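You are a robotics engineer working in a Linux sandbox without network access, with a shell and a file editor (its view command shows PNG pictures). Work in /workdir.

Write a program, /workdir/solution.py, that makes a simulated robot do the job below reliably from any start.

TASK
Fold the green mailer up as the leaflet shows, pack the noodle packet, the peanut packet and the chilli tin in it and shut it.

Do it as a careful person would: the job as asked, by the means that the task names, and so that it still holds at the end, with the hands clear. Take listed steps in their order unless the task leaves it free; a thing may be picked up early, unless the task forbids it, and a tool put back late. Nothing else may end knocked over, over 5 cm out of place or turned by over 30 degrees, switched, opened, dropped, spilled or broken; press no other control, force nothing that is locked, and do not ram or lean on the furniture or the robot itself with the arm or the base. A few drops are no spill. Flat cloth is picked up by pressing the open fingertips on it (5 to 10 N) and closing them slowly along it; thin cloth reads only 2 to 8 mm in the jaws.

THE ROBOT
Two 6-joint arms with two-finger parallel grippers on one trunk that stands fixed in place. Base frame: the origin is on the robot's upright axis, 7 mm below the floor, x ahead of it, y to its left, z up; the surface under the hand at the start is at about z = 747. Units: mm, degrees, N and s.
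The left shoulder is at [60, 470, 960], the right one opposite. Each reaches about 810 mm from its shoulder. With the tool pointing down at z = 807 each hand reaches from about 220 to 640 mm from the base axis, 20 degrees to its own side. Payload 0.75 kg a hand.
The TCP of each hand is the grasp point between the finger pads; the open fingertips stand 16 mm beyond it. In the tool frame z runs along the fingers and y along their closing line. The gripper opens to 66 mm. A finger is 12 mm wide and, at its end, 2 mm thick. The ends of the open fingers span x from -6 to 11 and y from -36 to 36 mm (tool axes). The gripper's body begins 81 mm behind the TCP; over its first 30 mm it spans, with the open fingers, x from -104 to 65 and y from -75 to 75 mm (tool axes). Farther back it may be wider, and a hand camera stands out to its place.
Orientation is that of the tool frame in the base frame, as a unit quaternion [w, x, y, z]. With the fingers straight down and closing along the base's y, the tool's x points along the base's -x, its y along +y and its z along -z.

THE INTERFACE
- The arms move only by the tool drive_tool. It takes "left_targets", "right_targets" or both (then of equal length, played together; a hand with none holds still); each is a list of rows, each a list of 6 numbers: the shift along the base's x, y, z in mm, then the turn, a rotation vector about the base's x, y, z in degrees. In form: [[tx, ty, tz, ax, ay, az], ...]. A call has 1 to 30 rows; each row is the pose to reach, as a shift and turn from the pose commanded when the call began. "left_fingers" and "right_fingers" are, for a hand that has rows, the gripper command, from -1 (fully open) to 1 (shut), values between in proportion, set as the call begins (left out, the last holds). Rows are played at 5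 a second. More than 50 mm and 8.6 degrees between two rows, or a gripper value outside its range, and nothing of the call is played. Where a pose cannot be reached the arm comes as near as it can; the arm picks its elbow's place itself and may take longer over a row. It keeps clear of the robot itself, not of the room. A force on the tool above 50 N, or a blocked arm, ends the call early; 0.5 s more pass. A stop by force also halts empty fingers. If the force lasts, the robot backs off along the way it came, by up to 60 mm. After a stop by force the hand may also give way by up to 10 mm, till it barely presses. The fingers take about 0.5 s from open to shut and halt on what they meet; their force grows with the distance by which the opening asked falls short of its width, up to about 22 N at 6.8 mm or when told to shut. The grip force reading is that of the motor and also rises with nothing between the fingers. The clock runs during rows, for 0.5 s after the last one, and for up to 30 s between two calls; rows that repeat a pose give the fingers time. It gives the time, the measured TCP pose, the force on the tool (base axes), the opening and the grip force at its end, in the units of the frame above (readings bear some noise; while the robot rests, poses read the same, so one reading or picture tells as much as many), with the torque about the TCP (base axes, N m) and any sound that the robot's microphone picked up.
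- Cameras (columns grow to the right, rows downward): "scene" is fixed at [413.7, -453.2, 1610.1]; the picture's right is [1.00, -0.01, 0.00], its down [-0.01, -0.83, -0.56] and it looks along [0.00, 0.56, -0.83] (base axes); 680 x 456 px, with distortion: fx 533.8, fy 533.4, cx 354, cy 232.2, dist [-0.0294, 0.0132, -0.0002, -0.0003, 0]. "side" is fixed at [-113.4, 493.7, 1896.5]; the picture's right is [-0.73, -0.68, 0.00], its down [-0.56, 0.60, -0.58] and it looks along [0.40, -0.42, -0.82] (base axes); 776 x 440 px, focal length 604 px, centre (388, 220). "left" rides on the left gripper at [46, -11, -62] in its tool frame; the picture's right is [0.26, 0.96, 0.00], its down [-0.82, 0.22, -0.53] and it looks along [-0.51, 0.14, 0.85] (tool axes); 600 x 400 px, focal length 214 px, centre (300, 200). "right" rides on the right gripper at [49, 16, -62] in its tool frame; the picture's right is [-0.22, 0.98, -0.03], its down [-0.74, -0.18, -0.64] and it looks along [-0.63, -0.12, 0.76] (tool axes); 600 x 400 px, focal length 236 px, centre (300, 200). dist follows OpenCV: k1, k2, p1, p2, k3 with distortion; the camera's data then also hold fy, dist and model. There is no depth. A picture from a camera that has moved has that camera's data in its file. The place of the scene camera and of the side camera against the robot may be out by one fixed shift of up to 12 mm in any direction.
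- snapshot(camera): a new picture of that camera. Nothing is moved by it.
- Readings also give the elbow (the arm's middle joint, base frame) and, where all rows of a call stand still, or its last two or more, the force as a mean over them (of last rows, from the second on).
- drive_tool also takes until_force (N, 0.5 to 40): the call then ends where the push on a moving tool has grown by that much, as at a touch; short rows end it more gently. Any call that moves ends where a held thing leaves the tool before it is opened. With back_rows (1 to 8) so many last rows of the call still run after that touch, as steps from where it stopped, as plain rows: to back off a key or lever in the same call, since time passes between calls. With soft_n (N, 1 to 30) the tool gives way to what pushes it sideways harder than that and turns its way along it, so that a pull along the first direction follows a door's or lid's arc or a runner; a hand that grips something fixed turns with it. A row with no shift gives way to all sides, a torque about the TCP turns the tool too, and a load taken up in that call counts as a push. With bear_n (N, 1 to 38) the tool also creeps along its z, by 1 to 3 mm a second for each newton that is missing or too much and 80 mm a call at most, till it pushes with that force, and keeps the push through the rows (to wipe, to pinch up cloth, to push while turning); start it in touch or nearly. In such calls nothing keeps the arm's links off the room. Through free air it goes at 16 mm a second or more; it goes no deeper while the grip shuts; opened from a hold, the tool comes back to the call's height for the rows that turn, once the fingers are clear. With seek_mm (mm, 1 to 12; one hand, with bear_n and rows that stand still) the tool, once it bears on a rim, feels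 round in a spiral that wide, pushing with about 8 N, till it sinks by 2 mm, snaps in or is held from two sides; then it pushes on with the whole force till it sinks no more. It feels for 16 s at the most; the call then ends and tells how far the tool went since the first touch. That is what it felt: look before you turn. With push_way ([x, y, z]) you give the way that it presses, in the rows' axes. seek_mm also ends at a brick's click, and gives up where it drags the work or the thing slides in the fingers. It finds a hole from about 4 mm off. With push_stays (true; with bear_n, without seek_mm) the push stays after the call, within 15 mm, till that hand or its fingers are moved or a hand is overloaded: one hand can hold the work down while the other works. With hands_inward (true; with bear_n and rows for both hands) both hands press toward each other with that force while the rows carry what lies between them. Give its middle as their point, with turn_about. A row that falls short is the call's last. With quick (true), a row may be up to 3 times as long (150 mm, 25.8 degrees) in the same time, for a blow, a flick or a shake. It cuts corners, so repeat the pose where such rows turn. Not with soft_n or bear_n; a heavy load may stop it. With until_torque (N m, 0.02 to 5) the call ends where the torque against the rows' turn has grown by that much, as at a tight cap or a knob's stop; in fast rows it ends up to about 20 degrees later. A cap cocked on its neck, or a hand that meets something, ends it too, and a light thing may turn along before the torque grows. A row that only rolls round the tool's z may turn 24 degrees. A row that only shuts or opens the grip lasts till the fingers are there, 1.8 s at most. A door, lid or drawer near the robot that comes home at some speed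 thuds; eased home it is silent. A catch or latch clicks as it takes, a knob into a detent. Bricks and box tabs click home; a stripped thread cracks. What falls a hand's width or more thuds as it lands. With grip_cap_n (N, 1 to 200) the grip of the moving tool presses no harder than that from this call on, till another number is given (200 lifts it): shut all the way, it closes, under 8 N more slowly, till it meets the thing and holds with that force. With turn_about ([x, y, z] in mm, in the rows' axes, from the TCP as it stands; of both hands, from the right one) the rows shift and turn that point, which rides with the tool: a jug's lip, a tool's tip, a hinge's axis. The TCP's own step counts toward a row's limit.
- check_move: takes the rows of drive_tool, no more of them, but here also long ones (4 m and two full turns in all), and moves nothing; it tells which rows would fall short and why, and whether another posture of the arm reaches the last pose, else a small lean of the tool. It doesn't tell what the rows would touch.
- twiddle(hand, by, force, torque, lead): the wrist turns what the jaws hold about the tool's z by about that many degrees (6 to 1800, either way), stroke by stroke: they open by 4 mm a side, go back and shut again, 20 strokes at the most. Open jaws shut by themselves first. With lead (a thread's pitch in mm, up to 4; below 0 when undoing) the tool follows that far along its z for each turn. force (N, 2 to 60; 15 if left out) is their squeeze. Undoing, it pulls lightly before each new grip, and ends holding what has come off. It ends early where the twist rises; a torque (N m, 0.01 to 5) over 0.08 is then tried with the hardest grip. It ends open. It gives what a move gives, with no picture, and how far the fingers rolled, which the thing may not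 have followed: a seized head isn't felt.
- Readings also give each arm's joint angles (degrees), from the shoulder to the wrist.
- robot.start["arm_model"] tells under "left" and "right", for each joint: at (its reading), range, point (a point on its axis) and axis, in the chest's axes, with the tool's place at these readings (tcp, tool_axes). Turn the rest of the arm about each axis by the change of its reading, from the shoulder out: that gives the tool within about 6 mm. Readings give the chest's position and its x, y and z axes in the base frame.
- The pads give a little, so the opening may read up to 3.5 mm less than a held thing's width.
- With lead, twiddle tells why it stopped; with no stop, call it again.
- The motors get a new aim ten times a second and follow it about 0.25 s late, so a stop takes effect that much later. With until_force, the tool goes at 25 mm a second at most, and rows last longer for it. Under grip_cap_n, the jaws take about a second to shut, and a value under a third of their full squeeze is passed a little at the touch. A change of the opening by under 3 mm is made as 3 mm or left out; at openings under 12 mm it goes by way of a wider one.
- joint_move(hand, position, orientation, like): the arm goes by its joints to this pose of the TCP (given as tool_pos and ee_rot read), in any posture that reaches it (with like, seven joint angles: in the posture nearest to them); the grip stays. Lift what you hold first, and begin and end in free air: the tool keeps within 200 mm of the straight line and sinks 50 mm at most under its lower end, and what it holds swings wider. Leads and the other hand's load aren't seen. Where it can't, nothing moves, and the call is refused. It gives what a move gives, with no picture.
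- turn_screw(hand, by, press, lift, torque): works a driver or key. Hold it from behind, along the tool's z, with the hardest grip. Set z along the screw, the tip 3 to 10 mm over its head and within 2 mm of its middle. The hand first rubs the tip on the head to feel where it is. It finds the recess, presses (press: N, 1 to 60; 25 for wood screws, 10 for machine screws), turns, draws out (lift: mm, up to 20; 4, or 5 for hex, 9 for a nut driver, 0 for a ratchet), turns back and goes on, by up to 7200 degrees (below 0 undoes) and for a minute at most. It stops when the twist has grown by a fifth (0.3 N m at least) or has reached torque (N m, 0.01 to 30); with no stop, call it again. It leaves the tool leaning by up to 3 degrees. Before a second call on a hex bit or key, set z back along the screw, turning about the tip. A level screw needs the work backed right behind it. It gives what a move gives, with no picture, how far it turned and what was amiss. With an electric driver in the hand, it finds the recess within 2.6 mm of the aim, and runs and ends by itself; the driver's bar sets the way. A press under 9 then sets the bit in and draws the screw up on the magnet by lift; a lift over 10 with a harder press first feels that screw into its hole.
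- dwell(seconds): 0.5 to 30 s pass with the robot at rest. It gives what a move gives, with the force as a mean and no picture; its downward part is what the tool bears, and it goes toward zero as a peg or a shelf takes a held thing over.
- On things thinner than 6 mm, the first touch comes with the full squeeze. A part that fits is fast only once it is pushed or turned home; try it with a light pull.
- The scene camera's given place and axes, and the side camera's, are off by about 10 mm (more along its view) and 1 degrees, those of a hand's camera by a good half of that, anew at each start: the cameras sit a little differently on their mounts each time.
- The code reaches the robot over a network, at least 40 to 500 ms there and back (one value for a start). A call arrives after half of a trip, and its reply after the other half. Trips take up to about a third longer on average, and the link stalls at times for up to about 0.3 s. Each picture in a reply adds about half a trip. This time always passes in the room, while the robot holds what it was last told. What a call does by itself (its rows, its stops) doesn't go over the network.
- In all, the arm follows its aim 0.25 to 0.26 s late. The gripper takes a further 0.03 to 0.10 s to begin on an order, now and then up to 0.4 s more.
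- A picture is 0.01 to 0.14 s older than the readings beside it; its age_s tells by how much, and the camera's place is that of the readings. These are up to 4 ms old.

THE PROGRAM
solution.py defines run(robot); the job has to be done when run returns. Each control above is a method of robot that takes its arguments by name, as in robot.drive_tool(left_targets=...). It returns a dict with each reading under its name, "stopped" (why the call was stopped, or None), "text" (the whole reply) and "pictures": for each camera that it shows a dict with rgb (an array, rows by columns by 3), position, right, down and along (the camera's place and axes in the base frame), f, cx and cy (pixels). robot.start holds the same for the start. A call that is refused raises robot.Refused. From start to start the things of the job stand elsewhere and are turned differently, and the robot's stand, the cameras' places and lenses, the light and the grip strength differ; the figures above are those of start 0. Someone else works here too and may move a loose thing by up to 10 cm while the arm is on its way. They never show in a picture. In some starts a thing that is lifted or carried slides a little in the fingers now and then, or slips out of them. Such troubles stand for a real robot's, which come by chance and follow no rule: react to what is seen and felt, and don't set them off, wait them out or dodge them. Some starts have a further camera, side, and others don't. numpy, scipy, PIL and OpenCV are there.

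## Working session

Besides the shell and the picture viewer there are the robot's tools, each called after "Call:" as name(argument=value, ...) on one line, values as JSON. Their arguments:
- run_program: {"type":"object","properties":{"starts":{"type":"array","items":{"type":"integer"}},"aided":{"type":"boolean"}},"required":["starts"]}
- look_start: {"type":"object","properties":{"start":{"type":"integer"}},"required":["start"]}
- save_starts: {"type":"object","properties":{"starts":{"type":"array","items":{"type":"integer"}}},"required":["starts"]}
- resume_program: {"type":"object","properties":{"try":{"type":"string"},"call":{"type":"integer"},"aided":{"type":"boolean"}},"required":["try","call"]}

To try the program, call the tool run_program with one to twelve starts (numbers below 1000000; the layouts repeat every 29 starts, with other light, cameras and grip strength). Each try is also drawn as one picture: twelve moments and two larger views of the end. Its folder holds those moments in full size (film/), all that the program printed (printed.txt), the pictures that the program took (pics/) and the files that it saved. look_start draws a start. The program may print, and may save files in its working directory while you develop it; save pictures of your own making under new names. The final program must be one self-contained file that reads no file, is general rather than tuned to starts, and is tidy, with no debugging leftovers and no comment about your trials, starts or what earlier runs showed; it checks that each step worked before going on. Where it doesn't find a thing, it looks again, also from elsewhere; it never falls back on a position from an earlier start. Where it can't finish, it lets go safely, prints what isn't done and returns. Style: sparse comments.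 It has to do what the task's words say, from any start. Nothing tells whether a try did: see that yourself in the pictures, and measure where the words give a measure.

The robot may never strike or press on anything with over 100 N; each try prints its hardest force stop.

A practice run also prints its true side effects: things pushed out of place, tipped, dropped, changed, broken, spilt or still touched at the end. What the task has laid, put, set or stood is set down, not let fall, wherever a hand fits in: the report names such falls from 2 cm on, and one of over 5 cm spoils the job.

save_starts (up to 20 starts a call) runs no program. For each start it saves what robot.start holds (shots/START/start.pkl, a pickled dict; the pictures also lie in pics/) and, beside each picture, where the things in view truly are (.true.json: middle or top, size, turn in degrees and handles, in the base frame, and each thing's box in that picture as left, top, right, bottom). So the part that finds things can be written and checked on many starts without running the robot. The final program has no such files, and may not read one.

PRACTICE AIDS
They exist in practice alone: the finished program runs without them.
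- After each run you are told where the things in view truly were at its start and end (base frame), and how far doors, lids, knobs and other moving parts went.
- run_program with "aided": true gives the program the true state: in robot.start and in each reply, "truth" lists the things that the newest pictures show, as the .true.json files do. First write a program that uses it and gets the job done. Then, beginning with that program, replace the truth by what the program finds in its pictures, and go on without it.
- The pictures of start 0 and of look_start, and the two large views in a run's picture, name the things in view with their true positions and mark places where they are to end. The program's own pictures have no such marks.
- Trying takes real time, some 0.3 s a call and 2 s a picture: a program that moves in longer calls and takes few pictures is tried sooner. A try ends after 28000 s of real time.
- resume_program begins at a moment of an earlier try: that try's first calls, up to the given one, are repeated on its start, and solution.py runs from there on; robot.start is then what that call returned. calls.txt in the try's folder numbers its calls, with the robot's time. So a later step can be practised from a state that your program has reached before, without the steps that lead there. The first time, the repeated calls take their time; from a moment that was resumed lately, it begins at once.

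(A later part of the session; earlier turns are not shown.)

View /workdir/view/a.png

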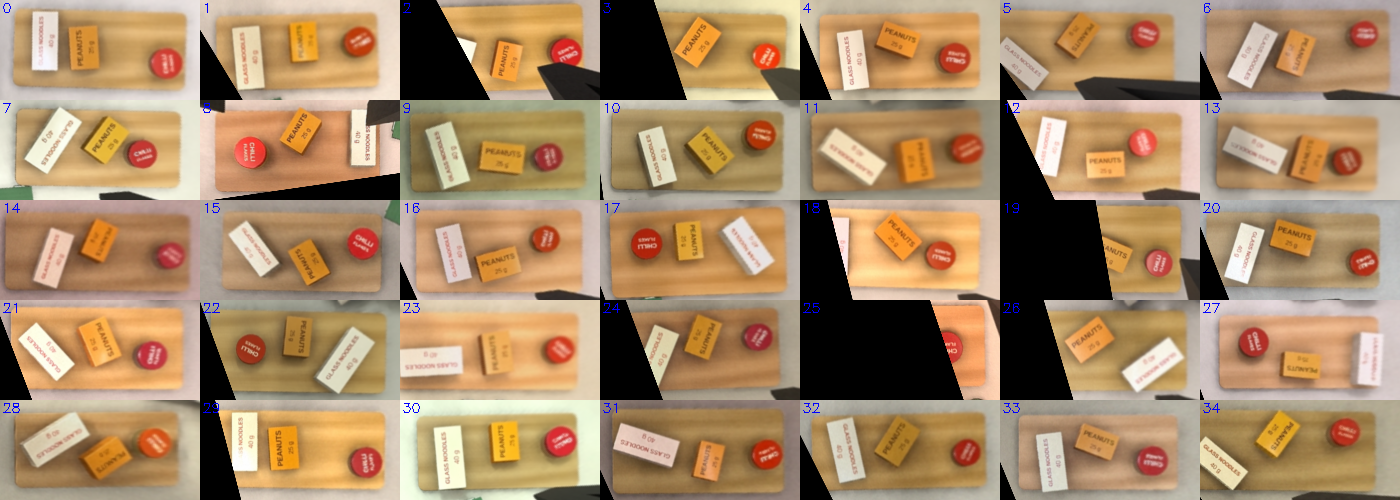

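```bash
cd /workdir; wc -l src/*; cat src/1_arms.py
```

```text
  325 src/1_arms.py
  140 src/2_model.py
  283 src/3_sight.py
  292 src/4_moves.py
  237 src/5_cell.py
  362 src/6_job.py
 1639 total
"""Folds the green mailer, packs the three goods in it and shuts it.

Units are mm, degrees and N. The mailer's frame has its origin in the middle of the base panel,
u toward the lid and v to the left. A hand's pose is that of its shut fingertips.
"""
import re
from collections import namedtuple
from itertools import product

import cv2
import numpy as np
from scipy.spatial import cKDTree
from scipy.spatial.distance import cdist
from scipy.spatial.transform import Rotation

X, Y, Z = np.eye(3)
U, V = X, Y
SIGN = {"left": 1, "right": -1}
OTHER = {"left": "right", "right": "left"}
Pose = namedtuple("Pose", "p R push", defaults=(np.zeros(6),))


class Stuck(Exception):
    """A step cannot go on."""


def sin(deg):
    return np.sin(np.radians(deg))


def cos(deg):
    return np.cos(np.radians(deg))


def atan2(y, x):
    return np.degrees(np.arctan2(y, x))


def norm(v):
    return np.linalg.norm(v, axis=-1)


def unit(v):
    return v / (norm(v)[..., None] + 1e-12)


def rot(axis, deg):
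    x, y, z = axis
    K = np.array([[0, -z, y], [z, 0, -x], [-y, x, 0]], float)
    a = np.radians(deg)[..., None, None]
    return np.eye(3) + np.sin(a) * K + (1 - np.cos(a)) * (K @ K)


def turned(R, v):
    return (R @ np.asarray(v)[..., None])[..., 0]


def expm(deg):
    return rot(unit(deg), norm(deg))


def logm(R):
    return Rotation.from_matrix(R).as_rotvec(degrees=True)


def ori(azimuth, tilt, roll):
    """Fingers tilted from straight down toward an azimuth; at roll 0 they close on a level line."""
    return rot(Z, azimuth) @ rot(Y, -tilt) @ rot(Z, roll) @ np.diag([-1.0, 1, -1])


def touch(point, R, finger=0, force=(0, 0, 0)):
    """The pose in which the fingertip that is `finger` mm along the closing line pushes on a point."""
    lever = R[:, 1] * finger
    return Pose(np.asarray(point, float) - lever, R, np.r_[force, np.cross(lever, force)])


def between(a, b, step, turn):
    w = logm(b.R @ a.R.T)
    n = int(max(1, np.ceil(norm(b.p - a.p) / step), np.ceil(norm(w) / turn)))
    return [Pose(a.p + (b.p - a.p) * k, expm(w * k) @ a.R, a.push + (b.push - a.push) * k)
            for k in np.arange(1, n + 1) / n]


# ---------------------------------------------------------------- arms

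JOINTS = [0, 1, 3, 4, 5, 6]
TIP = np.array([3.5, 0.0, 15.5])
STIFFNESS = np.radians([70e3, 175e3, 240e3, 60e3, 135e3, 14e3])
FRICTION = np.array([0.26, 0.66, 0.42, 0.2, 0.15, 0.35])
SAG = np.array([[0, 3.6, 0, 0, 0, 0], [0, 1.45, 1.8, 0, 0, 0], [0, 0.9, 0.9, 2.6, 1.9, 0], [0, 0, 0, 0, 0, -1.8]])

# Balls (x, y, z, radius) about the TCP that cover a finger and the rest of the hand.
FINGER = np.array([(3.5, 1, 11, 5), (3.5, 2, 1, 8), (-2, 5, -12, 9), (9, 5, -12, 9), (-6, 10, -28, 12),
                   (13, 10, -28, 12), (-9, 15, -46, 16), (16, 15, -46, 16), (-7, 20, -65, 18), (14, 20, -65, 18)])
PALM = np.array([(x, y, -88, 19) for x in (-9, 22) for y in range(-60, 61, 30)]
                + [(-92, 0, -108, 24), (-92, 0, -130, 24), (-70, 0, -108, 24), (-50, 0, -128, 26)]
                + [(0, 0, z, 38) for z in (-130, -165, -200)])


class Chain:
    """The kinematics of one arm; every method takes arrays of postures or poses too."""

    def __init__(self, start, side):
        model = start["arm_model"][side]
        origin = np.array(start["chest position"])
        self.at = np.array(model["at"])[JOINTS]
        self.low, self.high = np.array(model["range"])[JOINTS].T
        self.points = np.array(model["point"])[JOINTS] + origin
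        self.axes = unit(np.array(model["axis"])[JOINTS])
        self.tcp = np.array(model["tcp"]) + origin
        self.R = Rotation.from_matrix(np.array(model["tool_axes"]).T).as_matrix()
        tcp, self.level, points, axes = self.fk(np.array([0, 0, 90.0, 0, 0, 0]))
        self.shoulder = points[1]
        self.upper, self.fore = points[2] - points[1], points[4] - points[2]
        self.length = norm(self.upper) + norm(self.fore)
        self.hand = (tcp - points[4]) @ self.level
        self.signs = np.sign(axes[range(6), [2, 1, 1, 0, 1, 0]])

    def fk(self, q):
        """The TCP's place and axes, and a point on each joint's axis and its direction."""
        R, t = np.broadcast_to(np.eye(3), q.shape[:-1] + (3, 3)), np.zeros(3)
        points, axes = [], []
        for j, (point, axis) in enumerate(zip(self.points, self.axes)):
            points.append(R @ point + t)
            axes.append(R @ axis)
            R = R @ rot(axis, q[..., j] - self.at[j])
            t = points[-1] - R @ point
        return R @ self.tcp + t, R @ self.R, np.stack(points, -2), np.stack(axes, -2)

    def ik(self, p, R):
        """Both postures of the wrist, along the first axis."""
        w = p - R @ self.hand - self.shoulder
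        a, b, c = norm(self.upper), norm(self.fore), norm(w)
        yaw, rise = atan2(w[..., 1], w[..., 0]), np.arcsin(w[..., 2] / c)
        upper = rise + np.arccos(np.clip((a * a + c * c - b * b) / (2 * a * c), -1, 1))
        fore = rise - np.arccos(np.clip((b * b + c * c - a * a) / (2 * b * c), -1, 1))
        lift = atan2(self.upper[2], self.upper[0]) - np.degrees(upper)
        pitch = atan2(self.fore[2], self.fore[0]) - np.degrees(fore)
        M = np.swapaxes(rot(Z, yaw) @ rot(Y, pitch), -1, -2) @ R @ self.level.T
        bend = np.degrees(np.arccos(np.clip(M[..., 0, 0], -1, 1)))
        return self.signs * np.array([
            np.stack([yaw, lift, 90 + pitch - lift, atan2(s * M[..., 1, 0], -s * M[..., 2, 0]), s * bend,
                      atan2(s * M[..., 0, 1], s * M[..., 0, 2])], -1) for s in (1, -1)])


class Arm:
    """One arm with its joint offsets, sag, friction and give."""

    def __init__(self, start, side):
        self.side = side
        self.chain = Chain(start, side)
        self.offset = np.zeros(6)
        self.carried = np.zeros((0, 4))
        self.read(start)
        self.rest()
        p, R = self.chain.fk(self.q)[:2]
        self.lens = (np.array(start["pictures"][side]["position"]) - p) @ R

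    def read(self, reply):
        rounded = np.array(reply[self.side + "_joint angles"])[JOINTS]
        p, _, points, axes = self.chain.fk(rounded)
        J = np.radians(np.cross(axes, p - points)).T
        self.q = rounded + J.T @ np.linalg.solve(J @ J.T + np.eye(3), reply[self.side + "_tool_pos"] - p)
        self.width = reply[self.side + "_width"]

    def rest(self):
        self.q_aim, self.q_cmd = self.q, self.q - self.sag(self.q)
        self.lead, self.push = np.zeros(6), np.zeros(6)

    def sag(self, q):
        p, R, points, axes = self.chain.fk(q)
        links = [points[2] - points[1], points[4] - points[2], p - points[4], 100 * R[:, 0]]
        return np.sum(np.cross(links, -1e-3 * Z) @ axes.T * SAG, 0)

    def give(self, q, push):
        p, R, points, axes = self.chain.fk(q)
        return (np.cross(axes, p + R @ TIP - points) @ push[:3] + axes @ push[3:]) / STIFFNESS

    def digs(self, q, way):
        """How much harder a fingertip that drags along the table presses on it, for each newton of drag."""
        p, R, points, axes = self.chain.fk(q)
        lever = np.cross(axes, p + R @ TIP - points)
        sinking = lever[:, 2] / STIFFNESS @ lever
        return sinking @ way / sinking[2]

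    def load(self):
        """The force with which the hand pushes, from how far its joints trail their aims."""
        p, R, points, axes = self.chain.fk(self.q)
        lever = np.cross(axes, p + R @ TIP - points) / (STIFFNESS * FRICTION)[:, None]
        trail = self.q_aim + self.give(self.q_aim, self.push) - self.q
        return np.linalg.lstsq(lever, trail / FRICTION, rcond=None)[0]

    def tip_at(self, q):
        p, R = self.chain.fk(q + self.offset)[:2]
        return Pose(p + R @ TIP, R)

    def pose(self):
        return self.tip_at(self.q)

    def aim(self):
        return self.tip_at(self.q_aim)._replace(push=self.push)

    def postures(self, p, R):
        return self.chain.ik(p - R @ TIP, R) - self.offset

    def ease(self, p, R):
        """For each posture of the wrist, the joint path through the poses and its room to the joints' limits."""
        q = np.unwrap(self.postures(p, R), period=360, axis=-2)
        room = np.minimum(q - self.chain.low, self.chain.high - q).min(-2)
        rolls = np.maximum(room[..., [3, 5]].min(-1), (12 - 1.5 * np.abs(q[..., 4]).min(-1)).clip(-10))
        reach = self.chain.length - norm(p - R @ (TIP + self.chain.hand) - self.chain.shoulder).max(-1)
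        return q, np.minimum(np.minimum(rolls, reach / 2), room[..., [0, 1, 2, 4]].min(-1))

    def solve(self, pose, near):
        """The posture for a pose; at gimbal lock or a joint's limit the hand's direction gives way a little."""
        q, stiff, rest = near, np.full(6, 0.05), near
        for _ in range(6):
            p, R, points, axes = self.chain.fk(q + self.offset)
            tip, inside = p + R @ TIP, q.clip(self.chain.low + 1.5, self.chain.high - 1.5)
            stiff, rest = np.where(q == inside, stiff, 30), np.where(q == inside, rest, inside)
            J = np.vstack([np.radians(np.cross(axes, tip - points)).T, axes.T, np.diag(stiff)])
            error = np.r_[pose.p - tip, logm(pose.R @ R.T), stiff * (rest - q)]
            q = q + np.linalg.lstsq(J, error, rcond=None)[0].clip(-15, 15)
        if norm(error[:6]) > 9:
            raise Stuck(f"the {self.side} hand does not reach {np.round(pose.p)}")
        return q

    def follow(self, poses):
        """The joint path through the poses that goes on from the present posture."""
        path = [(self.q_aim, self.push)]
        for pose in poses:
            path.append((self.solve(pose, path[-1][0]), pose.push))
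        return path[1:]

    def commands(self, path):
        """Motor aims that lead each joint by its friction and hold it up against its sag."""
        out, lead = [], self.lead
        at = self.q_aim + self.give(self.q_aim, self.push) if self.push.any() else self.q
        for q, push in path:
            free = q + self.give(q, push)
            moves = np.abs(free - at) > 0.04
            lead, at = np.where(moves, np.sign(free - at), lead), np.where(moves, free, at)
            out.append((q, free - self.sag(q) + lead * FRICTION, lead, push))
        return out

    def balls(self, q, width=None):
        """Middles and radii of balls that cover the fingers, the hand, its load and the arm."""
        p, R, points, _ = self.chain.fk(q + self.offset)
        finger = FINGER + [0, (self.width if width is None else width) / 2, 0, 0]
        hand = np.vstack([finger, finger * [1, -1, 1, 1], PALM, [*self.lens - 8 * Z, 25], self.carried])
        shares = np.linspace(0, 0.84, 6)[:, None]
        links = [points[..., [a], :] * (1 - shares) + points[..., [b], :] * shares for a, b in ((2, 4), (2, 1))]
        middles = [p[..., None, :] + hand[:, :3] @ np.swapaxes(R, -1, -2), links[0], links[1][..., 1:4, :]]
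        return np.concatenate(middles, -2), np.r_[hand[:, 3], np.full(9, 48.0)]


class Body:
    """Drives both arms along joint paths."""

    def __init__(self, robot):
        self.robot = robot
        self.arms = {side: Arm(robot.start, side) for side in SIGN}
        self.clicks = 0

    def take(self, reply):
        self.clicks += str(reply.get("heard")).count("click")
        for arm in self.arms.values():
            arm.read(reply)
        return reply

    def swing(self, side, q, push=np.zeros(6)):
        """Goes to a posture on a straight line in joint space."""
        arm = self.arms[side]
        state = arm.commands([(q, push)])[0]
        p, R = arm.chain.fk(state[1])[:2]
        try:
            reply = self.take(self.robot.joint_move(
                hand=side, position=p.tolist(), like=np.insert(state[1], 2, 0).tolist(),
                orientation=np.roll(Rotation.from_matrix(R).as_quat(), 1).tolist()))
        except self.robot.Refused:
            return self.play({side: [(k, push) for k in np.linspace(arm.q_aim, q, int(norm(q - arm.q_aim) / 4) + 2)]})
        if reply["stopped"]:
            for arm in self.arms.values():
                arm.rest()
            raise Stuck(f"the {side} arm met something")
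        arm.q_aim, arm.q_cmd, arm.lead, arm.push = state

    def commanded(self, side, q=None):
        arm = self.arms[side]
        return Pose(*arm.chain.fk(arm.q_cmd if q is None else q)[:2])

    def rows(self, paths):
        count = max(map(len, paths.values()))
        plans = {s: self.arms[s].commands(path + path[-1:] * (count - len(path))) for s, path in paths.items()}
        rows, last = [], {s: self.commanded(s) for s in plans}
        for i in range(count):
            poses = {s: self.commanded(s, plans[s][i][1]) for s in plans}
            parts = {s: between(last[s], poses[s], 48, 8.4) for s in plans}
            for k in range(max(map(len, parts.values()))):
                rows.append({s: (part[min(k, len(part) - 1)], plans[s][i]) for s, part in parts.items()})
            last = poses
        return rows

    def play(self, paths, widths=None, cap=None):
        """Plays joint paths, a row a point; the jaws go to `widths` with at most the force `cap`."""
        rows = self.rows(paths)
        args = {s + "_fingers": float(np.clip(1 - w / 33, -1, 1)) for s, w in (widths or {}).items()}
        if args:
            args["grip_cap_n"] = cap or 200
        while rows:
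            for s in paths:
                start = self.commanded(s)
                args[s + "_targets"] = [np.r_[row[s][0].p - start.p, logm(row[s][0].R @ start.R.T)].tolist()
                                        for row in rows[:30]]
            reply = self.take(self.robot.drive_tool(**args))
            stopped = reply["stopped"] or "".join(reply[key] for key in reply if "out of reach" in key)
            played = int(re.findall(r"\d+|$", stopped)[0] or 1) if stopped else 30
            for s, (_, state) in rows[:played][-1].items():
                arm = self.arms[s]
                arm.q_aim, arm.q_cmd, arm.lead, arm.push = state
            for s in self.arms if reply["stopped"] and "left the tool" not in stopped else paths if stopped else ():
                self.arms[s].rest()
            if stopped and "left the tool" not in stopped:
                raise Stuck(stopped)
            rows, args = rows[played:] or (rows[-1:] if stopped else []), {}
```

```bash
cd /workdir; cat src/2_model.py; cat src/3_sight.py
```

```text
# ---------------------------------------------------------------- the mailer and the room

CARD = 3.2
HALF_U, HALF_V, WALL, LID = 56.5, 93.3, 63.0, 109.2
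PLATFORM_X, PLATFORM_Z = 183, 839
LEAFLET_LEAN = 28
TABLE, BOARD, CLUTTER = 741, 8.5, 30
Panel = namedtuple("Panel", "parent pivot way outline")


def dieline():
    """Each panel with a point on its crease, the way it lies from there and its outline on the flat blank."""
    def across(half):
        return half + [(u, -v) for u, v in half[::-1]]

    panels = {
        "base": (None, 0, U, across([(-56.5, 93.3), (56.5, 93.3)])),
        "front": ("base", 56.5, -U, across([(-56.5, 90.5), (-119.4, 90.5), (-119.4, 11), (-111.6, 8), (-108.6, 2)])),
        "back": ("base", 56.5, U, across([(56.5, 90.5), (119.5, 90.5)])),
        "lid": ("back", 119.5, U, across([(119.5, 83), (229.7, 83)])),
        "tuck": ("lid", 228.7, U, across([(228.7, 77.4), (266, 77.4), (276.5, 74.2), (283, 67.7), (286.3, 58)])),
    }
    ear = [(59.5, 90), (58, 138), (61, 142.1), (101.3, 142.4), (115.9, 117), (117.4, 90)]
    wing = [(122, 82), (124, 93), (132.2, 106.8), (146.6, 121.3), (168.3, 136.1), (203.8, 136.1), (223, 82)]
    for side, s in SIGN.items():
        for name, parent, crease, outline in (
                ("outer", "base", 93.3, [(-58, 93.3), (-58, 157), (58, 157), (58, 93.3)]),
                ("top", side + " outer", 156.3, [(-53.6, 156.3), (-53.6, 163.2), (53.6, 163.2), (53.6, 156.3)]),
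                ("inner", side + " top", 163.2, [(-53.6, 163.2), (-50.7, 224.6), (50.7, 224.6), (53.6, 163.2)]),
                ("front ear", "front", 90, [(-u, v) for u, v in ear]),
                ("back ear", "back", 90, ear),
                ("wing", "lid", 82, wing)):
            panels[f"{side} {name}"] = (parent, crease, s * V, [(u, s * v) for u, v in outline])
    return {name: Panel(parent, crease * way, way, np.c_[outline, np.zeros(len(outline))])
            for name, (parent, crease, way, outline) in panels.items()}


PANELS = dieline()
STATE = ["x", "y", "z", "yaw"] + list(PANELS)[1:]


def lineage(name):
    return [name] + lineage(PANELS[name].parent) if name else STATE[:4]


def edge_samples():
    """Points along the panels' edges: the panel's number, the place, the edge's direction and its outward normal."""
    rows = []
    for i, panel in enumerate(PANELS.values()):
        ends = np.roll(panel.outline, -1, 0)
        up = unit(np.cross(panel.outline, ends).sum(0))
        for a, b in zip(panel.outline, ends):
            n = max(1, int(norm(b - a) / 5))
            rows += [np.r_[i, a + (b - a) * (k + 0.5) / n, unit(b - a), np.cross(unit(b - a), up)] for k in range(n)]
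    rows = np.array(rows)
    return rows[:, 0].astype(int), rows[:, 1:4], rows[:, 4:7], rows[:, 7:]


def face_samples():
    rows = []
    for i, panel in enumerate(PANELS.values()):
        outline = panel.outline[:, :2].astype(np.float32)
        grid = product(*(np.arange(a + 5, b, 10.0) for a, b in zip(outline.min(0), outline.max(0))))
        rows += [(i, u, v, 0) for u, v in grid if cv2.pointPolygonTest(outline, (float(u), float(v)), False) > 0]
    rows = np.array(rows)
    return np.r_[rows[:, 0].astype(int), EDGE_PANEL[::2]], np.r_[rows[:, 1:], EDGE_POINT[::2]]


EDGE_PANEL, EDGE_POINT, EDGE_ALONG, EDGE_OUT = edge_samples()
FACE_PANEL, FACE_POINT = face_samples()
MOVED_BY = np.array([[key in lineage(name) for key in STATE] for name in PANELS])


def twist(axis, point):
    """The motion of one degree about a line."""
    return np.radians(np.concatenate([axis, np.cross(point, axis)], -1))


def slide(way):
    return np.concatenate([0 * way, way], -1)


class Mailer:
    """Where the mailer is and how far each crease is folded."""

    def __init__(self, state):
        self.state = np.r_[state, np.zeros(len(STATE) - len(state))]

    def __getitem__(self, key):
        return self.state[STATE.index(key)]

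    def __setitem__(self, key, value):
        self.state[STATE.index(key)] = value

    def fold(self, side, angles):
        for name, angle in angles.items():
            self[f"{side} {name}"] = angle

    def local(self):
        return Mailer(np.r_[0, 0, 0, 0, self.state[4:]])

    def to_base(self, pose):
        R = rot(Z, self["yaw"])
        return Pose(pose.p @ R.T + self.state[:3], R @ pose.R, np.r_[R @ pose.push[:3], R @ pose.push[3:]])

    def from_base(self, pose):
        R = rot(Z, -self["yaw"])
        return Pose(R @ (pose.p - self.state[:3]), R @ pose.R, np.r_[R @ pose.push[:3], R @ pose.push[3:]])

    def frames(self):
        """For each panel the turn and shift that take the flat blank to the base frame."""
        frames = {"base": (rot(Z, self["yaw"]), self.state[:3])}
        for name, angle in zip(STATE[4:], self.state[4:]):
            parent, pivot, way, _ = PANELS[name]
            R, t = frames[parent]
            folded = R @ rot((way[1], -way[0], 0), angle)
            frames[name] = (folded, t + (R - folded) @ pivot)
        return [np.array(part) for part in zip(*frames.values())]

    def twists(self):
        """How each entry of the state moves the panels that hang on it."""
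        R, t = self.frames()
        pivots, ways = (np.array([panel[k] for panel in PANELS.values()]) for k in (1, 2))
        creases = twist(turned(R, np.cross(ways, Z)), turned(R, pivots) + t)
        return np.vstack([slide(np.eye(3)), twist(Z, self.state[:3]), creases[1:]])

    def cloud(self):
        R, t = self.frames()
        return turned(R[FACE_PANEL], FACE_POINT) + t[FACE_PANEL]


class Block(namedtuple("Block", "middle R half")):
    def distance(self, points):
        out = np.abs((points - self.middle) @ self.R) - self.half
        return norm(np.maximum(out, 0)) + np.minimum(out.max(-1), 0)


PLATFORM = Block(np.array([PLATFORM_X - 300, 0, PLATFORM_Z - 30]), np.eye(3), np.array([300, 700, 30]))
MAST = Block(np.array([-100, 0, 1300]), np.eye(3), np.array([190, 150, 500]))
SPACE = Block(np.array([330, 0, 900]), np.eye(3), np.array([530, 680, 550]))
# ---------------------------------------------------------------- sight

def sample(image, px):
    px = np.atleast_3d(px.T).T.astype(np.float32) if px.ndim < 3 else px.astype(np.float32)
    out = cv2.remap(image, px[..., 0], px[..., 1], cv2.INTER_LINEAR, borderMode=cv2.BORDER_CONSTANT)
    return out[0] if len(out) == 1 else out


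def climb(score, x, steps, halvings):
    """Raises a score by steps along each coordinate."""
    best = score(x)
    moves = np.diag(steps)[np.flatnonzero(steps)].astype(float)
    for _ in range(halvings):
        before = -np.inf
        while best > before:
            before = best
            for move in np.vstack([moves, -moves]):
                tried = score(x + move)
                if tried > best:
                    best, x = tried, x + move
        moves /= 2
    return x


def breed(cost, x, spread, rng):
    """Lowers a cost, which takes many points at once, by scattering ever closer round the best ones."""
    best, costs = x[None], cost(x[None])
    for count, share in ((300, 1), (200, 0.4), (150, 0.16), (100, 0.06)):
        new = rng.choice(best, count) + rng.normal(size=(count, len(x))) * spread * share
        best, costs = np.vstack([best, new]), np.r_[costs, cost(new)]
        best, costs = best[np.argsort(costs)[:6]], np.sort(costs)[:6]
    return best[0]


class Camera:
    """A camera's corrections: the joint offsets of its arm, and the shift and turn on its mount."""

    def __init__(self, arm=None):
        self.arm = arm
        self.fix = np.zeros(12)
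        self.cast = np.zeros(2)
        self.spread = np.array([2, 2, 2, 4, 2, 4, 6, 6, 6, 0.7, 0.7, 0.7] if arm else [1] * 6 + [10, 10, 20, 1, 1, 1])
        self.jitter = np.repeat([0.5, 0.1] if arm else [0.3, 0.02], 3)
        if arm:
            arm.offset = self.fix[:6]


class View:
    """A picture, with a map that is 1 on green, -1 on other lit things and near 0 on the dark robot."""

    def __init__(self, camera, data):
        self.camera = camera
        self.q = camera.arm and camera.arm.q
        axes = np.transpose([data["right"], data["down"], data["along"]])
        self.given = np.array(data["position"], float), Rotation.from_matrix(axes).as_matrix()
        self.f = np.array([data["f"], data.get("fy", data["f"])], float)
        self.centre = np.array([data["cx"], data["cy"]], float) - 0.5
        self.dist = data.get("dist")
        self.rgb = cv2.GaussianBlur(np.asarray(data["rgb"], np.float32), (0, 0), 0.7)
        self.size = np.array(self.rgb.shape[1::-1])
        self.light = self.rgb.max(2) / np.float32(max(140, np.percentile(self.rgb[::3, ::3].min(2), 90)))
        logs = np.log(self.rgb + 6)
        chroma = logs[..., [1]] - logs[..., [0, 2]]
        grey = (self.light > 0.65) & (self.rgb.max(2) < 250) & (np.abs(chroma - [-0.08, 0.08]).max(2) < 0.22)
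        if grey.mean() > 0.03:
            camera.cast = np.median(chroma[grey][::7], 0)
        self.chroma = (chroma - camera.cast).astype(np.float32)
        green = np.clip(np.minimum(self.chroma[..., 0], 3 * self.chroma[..., 1]) / 0.12 - 1.5, -1, 1)
        self.lit = np.clip((self.light - 0.42) / 0.15, 0, 1)
        self.green = np.where(green > 0, green, green * self.lit)
        self.place()

    def place(self):
        """Applies the camera's corrections, and notes how each of them moves it."""
        (p, R), arm, fix = self.given, self.camera.arm, self.camera.fix
        joints = np.zeros((6, 6))
        if arm:
            p0, R0 = arm.chain.fk(self.q)[:2]
            p1, R1, points, axes = arm.chain.fk(self.q + arm.offset)
            p, R, joints = p1 + R1 @ R0.T @ (p - p0), R1 @ R0.T @ R, twist(axes, points)
        self.p, self.R = p + R @ fix[6:9], R @ expm(fix[9:])
        self.twists = np.vstack([joints, slide(R.T), twist(R.T, self.p)])

    def project(self, points):
        local = (points - self.p) @ self.R
        xy = local[..., :2] / np.maximum(local[..., 2:], 5.0)
        if self.dist is not None:
            k1, k2, p1, p2, k3 = self.dist
            r2 = np.minimum(np.sum(xy * xy, -1, keepdims=True), 2.0)
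            xy = xy * (1 + r2 * (k1 + r2 * (k2 + r2 * k3)) + 2 * xy.clip(-2, 2) @ [[p2], [p1]]) + r2 * [p2, p1]
        return np.clip(xy * self.f + self.centre, -4000, 4000)

    def hide(self, middles, radii):
        """Discounts what is not green where balls of the robot cover the picture."""
        depth = (middles - self.p) @ self.R[:, 2]
        for px, size in zip(self.project(middles[depth > 60]), (radii * self.f[0] / depth)[depth > 60]):
            cv2.circle(self.lit, px.astype(int).tolist(), int(size), 0, -1)
        self.green = np.where(self.green > 0, self.green, self.green * (self.lit > 0))

    def mask(self, R, t):
        px = np.round(8 * self.project(turned(R[EDGE_PANEL], EDGE_POINT) + t[EDGE_PANEL])).astype(np.int32)
        mask = np.zeros(self.green.shape, np.uint8)
        for outline in np.split(px, np.flatnonzero(np.diff(EDGE_PANEL)) + 1):
            cv2.fillPoly(mask, [outline], 1, shift=3)
        return mask

    def cover(self, R, t):
        """The green less the other area, in square cm, that the panels cover."""
        mask = self.mask(R, t)
        return cv2.mean(self.green, mask)[0] * cv2.countNonZero(mask) * ((self.p[2] - t[0, 2]) / self.f[0] / 8) ** 2

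    def agreement(self, R, t):
        """How many edge samples of the silhouette lie where green ends, and how many clearly do not."""
        _, points, px, normal = self.outline(R, t)
        if len(px) < 2:
            return 0, 0
        gap = normal * np.maximum(2.5, 4 * self.f[0] / norm(points - self.p))[:, None]
        inside, outside = sample(self.green, px - gap), sample(self.green, px + gap)
        return np.sum((inside > 0.5) & (outside < -0.5)), np.sum((inside < -0.5) | (outside > 0.5))

    def outline(self, R, t):
        """The edge samples on the mailer's silhouette: their panels, places, pixels and outward normals."""
        R_, t_ = R[EDGE_PANEL], t[EDGE_PANEL]
        points = turned(R_, EDGE_POINT) + t_
        px = self.project(points)
        along, out, up = (self.project(points + turned(R_, way)) - px for way in (EDGE_ALONG, EDGE_OUT, Z))
        normal = unit(along[:, ::-1] * [1, -1])
        normal *= np.sign(np.sum(normal * out, 1, keepdims=True))
        points = points + R_[:, :, 2] * np.sign(np.sum(normal * up, 1, keepdims=True)) * CARD / 2
        px, depth, mask = self.project(points), (points - self.p) @ self.R[:, 2:], self.mask(R, t)
        seen = (depth[:, 0] > 25) & (px > 5).all(1) & (px < self.size - 6).all(1)
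        for gap in (2.0, np.maximum(4.5, 5 * self.f[0] / np.maximum(depth, 25))):
            seen &= sample(mask, px + normal * gap) == 0
        return EDGE_PANEL[seen], points[seen], px[seen], normal[seen]

    def edges(self, R, t, reach):
        """Where green ends near the silhouette: the panels, the offsets, and the offsets' change with a twist."""
        panels, points, px, normal = self.outline(R, t)
        if len(px) < 2:
            return panels[:0], np.zeros(0), np.zeros((0, 6))
        s = np.arange(-reach - 4, reach + 4.1, 0.5)
        line = px[:, None] + normal[:, None] * s[:, None]
        green, shade = sample(self.green, line), sample(self.rgb, line) @ [0.5, 0.2, 0.3]
        step, rise = (np.roll(shade, -k, 1) - np.roll(shade, k, 1) for k in (1, 6))
        good = (np.roll(green, 6, 1) > 0) & (np.roll(green, -6, 1) < -0.3) & (rise > 0.12 * shade)
        good &= (step >= np.roll(step, 1, 1)) & (step > np.roll(step, -1, 1)) & (step > 0.15 * rise)
        good[:, :8] = good[:, -8:] = False
        i = np.flatnonzero(good.any(1))
        k = np.where(good, np.abs(s), np.inf)[i].argmin(1)
        a, b, c = (step[i, k + j] for j in (-1, 0, 1))
        slope = np.sum((self.project(points[i, None] + np.eye(3)) - px[i, None]) * normal[i, None], 2)
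        return panels[i], s[k] + 0.25 * (a - c) / (a - 2 * b + c), np.c_[np.cross(points[i], slope), slope]


def fit(views, mailer, spread, reaches, cameras=()):
    """Moves the mailer, and the given cameras, onto the edges in the views.

    Returns how many edges agree in each view, and the doubt left in the mailer's state.
    """
    n = len(STATE)
    prior = np.diag(1 / (np.concatenate([spread] + [camera.spread for camera in cameras]) ** 2 + 1e-6))
    moved = np.concatenate([np.zeros(n)] + [camera.fix for camera in cameras])
    for reach in reaches:
        frames, twists, rows = mailer.frames(), mailer.twists(), []
        for view in views:
            view.place()
            panels, offsets, slopes = view.edges(*frames, reach)
            own = -slopes @ view.twists.T
            J = np.hstack([slopes @ twists.T * MOVED_BY[panels]] + [own * (c is view.camera) for c in cameras])
            rows.append((J, own[:, 6:] * view.camera.jitter, offsets, offsets.copy()))
        scale = max(0.5, reach / 5)
        for _ in range(4):
            H, g, shakes = prior.copy(), -prior @ moved, []
            for J, shake, offsets, rest in rows:
                w = 1 / (scale ** 2 + rest ** 2) / 4
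                shakes.append(np.linalg.solve(shake.T * w @ shake + np.eye(6), shake.T * w))
                steady = (J - shake @ (shakes[-1] @ J)).T * w
                H, g = H + steady @ J, g + steady @ offsets
            step = np.linalg.solve(H, g)
            for (J, shake, offsets, rest), solver in zip(rows, shakes):
                rest[:] = offsets - J @ step
                rest -= shake @ (solver @ rest)
        moved += step
        mailer.state += step[:n]
        for camera, part in zip(cameras, step[n:].reshape(-1, 12)):
            camera.fix += part
    for view in views:
        view.place()
    return np.array([np.sum(np.abs(row[3]) < 1.2) for row in rows]), np.sqrt(np.diag(np.linalg.inv(H)))


def locate(views, mailer, creases, rng=None):
    """The mailer as the views show it, the share of its outline that agrees, and the doubt in its place.

    The named creases may have any angle. With a random generator the search reaches far.
    """
    named = [STATE.index(name) for name in creases]
    walls = [STATE.index(name) for name in ("front", "back") if mailer[name] > 10 > mailer["left top"]]
    steps, price = np.zeros((2, len(STATE)))
    for keys, step, cost in (([0, 1], 48, 0.06), (3, 16, 0.2), (walls, 12, 0.5), (named, 24, 0.04)):
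        steps[keys], price[keys] = step, cost

    def score(state):
        frames = Mailer(state).frames()
        return sum(view.cover(*frames) for view in views) - np.abs(state - mailer.state) @ price

    state = mailer.state
    if rng:
        state = breed(lambda states: [-score(s) for s in states], state, Mailer([70, 70, 0, 15]).state, rng)
    state = climb(score, climb(score, state, Mailer(steps[:4]).state, 4), steps, 4)
    for k in named:
        other = max((np.r_[state[:k], angle, state[k + 1:]] for angle in range(-75, 121, 15)), key=score)
        if score(other) > score(state) + 3:
            state = climb(score, other, steps, 4)
    seen = Mailer(state)
    if score(state) < score(np.r_[mailer.state[:4], state[4:]]) + 5 * len(views):
        seen.state[:4] = mailer.state[:4]
    spread = np.r_[5, 5, 0.3, 3, np.where(np.abs(state[4:]) < 3, 0.7, 2.5)]
    spread[walls + named] = 8
    doubt = fit(views, seen, spread, (8, 5, 3, 3))[1]
    good, bad = np.sum([view.agreement(*seen.frames()) for view in views], 0)
    seen.state = np.where(steps > 0, seen.state, mailer.state)
    return seen, good / (good + bad + 10), np.max(doubt[[0, 1, 3]] / [1, 1, 0.6])


def match(layers, shapes, yaws, low, high, cell):
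    """Finds where level shapes (height, weight, outline) best cover the (view, map) layers: x, y, yaw and score."""
    grid = np.stack(np.meshgrid(*(np.arange(a, b, cell) for a, b in zip(low, high))), -1)
    maps = {z: np.mean([sample(layer, view.project(np.insert(grid, 2, z, 2))) for view, layer in layers], 0)
            for z in {shape[0] for shape in shapes}}
    half = int(max(norm(shape[2]).max() for shape in shapes) / cell) + 2
    best = (0, 0, 0, -np.inf)
    for yaw in yaws:
        kernels = {z: np.zeros((2 * half + 1, 2 * half + 1), np.float32) for z in maps}
        for z, weight, outline in shapes:
            corners = outline @ rot(Z, yaw)[:2, :2].T / cell + half
            cv2.fillPoly(kernels[z], [np.round(8 * corners).astype(np.int32)], weight, shift=3)
        score = sum(cv2.filter2D(maps[z], -1, kernels[z], borderType=cv2.BORDER_CONSTANT) for z in maps)
        score /= sum(kernel.clip(0).sum() for kernel in kernels.values())
        if score.max() > best[3]:
            best = (*grid.reshape(-1, 2)[score.argmax()], yaw, score.max())
    return best


def oblong(length, width):
    return np.array([(1, 1), (-1, 1), (-1, -1), (1, -1)]) * [length / 2, width / 2]


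def find_blank(views, z):
    shapes = [(z, 1, panel.outline[:, :2]) for panel in PANELS.values()]
    x, y, yaw, score = match([(v, v.green) for v in views], shapes, range(-180, 180, 6), (0, -700), (1000, 700), 8.0)
    return Mailer([x, y, z, yaw]) if score > 0.3 else None


def find_leaflet(views, z):
    """Finds the stand by its dark green drawings, given as bars (up its face, to the left, width, weight)."""
    bars = [(up, *bar) for up in (26, 48, 68) for bar in ((-60, 280, -1.5), (-122, 104, 1), (5, 90, 1))]
    bars += [(68, 135, 70, 1), (215, 135, 95, 1), (2, -60, 260, -0.7), (92, -60, 260, -0.7)]
    shapes = [(z + up * cos(LEAFLET_LEAN), weight, oblong(10, width) + (up * sin(LEAFLET_LEAN), left))
              for up, left, width, weight in bars]
    layers = [(view, view.green.clip(0)) for view in views]
    x, y, yaw, score = match(layers, shapes, range(-30, 31, 2), (300, -700), (1100, 500), 5.0)
    R = rot(Z, yaw) @ rot(Y, LEAFLET_LEAN)
    return Block([x, y, z] + R @ [60, 0, 150], R, np.array([60, 205, 155])) if score * len(views) > 0.5 else None


def wood(view):
    warm = np.minimum(-view.chroma[..., 0] / 0.05, (view.chroma[..., 1] - view.chroma[..., 0]) / 0.14)
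    return np.clip(warm - 1.2, -1, 1) * view.lit


def find_board(views, z):
    """The board, as high as the goods on it."""
    layers = [(view, wood(view)) for view in views]

    def search(size, *region):
        return *match(layers, [(z + BOARD, -1, oblong(*size + 40)), (z + BOARD, 1, oblong(*size))], *region), size

    *at, yaw, score, size = search(np.array([300, 140]), range(-90, 90, 4), (0, -700), (1000, 700), 6.0)
    region = yaw + np.arange(-3, 4, 1.5), np.subtract(at, 220), np.add(at, 220), 3.0
    sizes = np.array(list(product((280, 300, 320), (130, 140, 150))))
    *at, yaw, score, size = max((search(size, *region) for size in sizes), key=lambda found: found[3])
    return Block(np.r_[at, z], rot(Z, yaw), np.r_[size / 2, BOARD + 20]) if score > 0.3 else None
```

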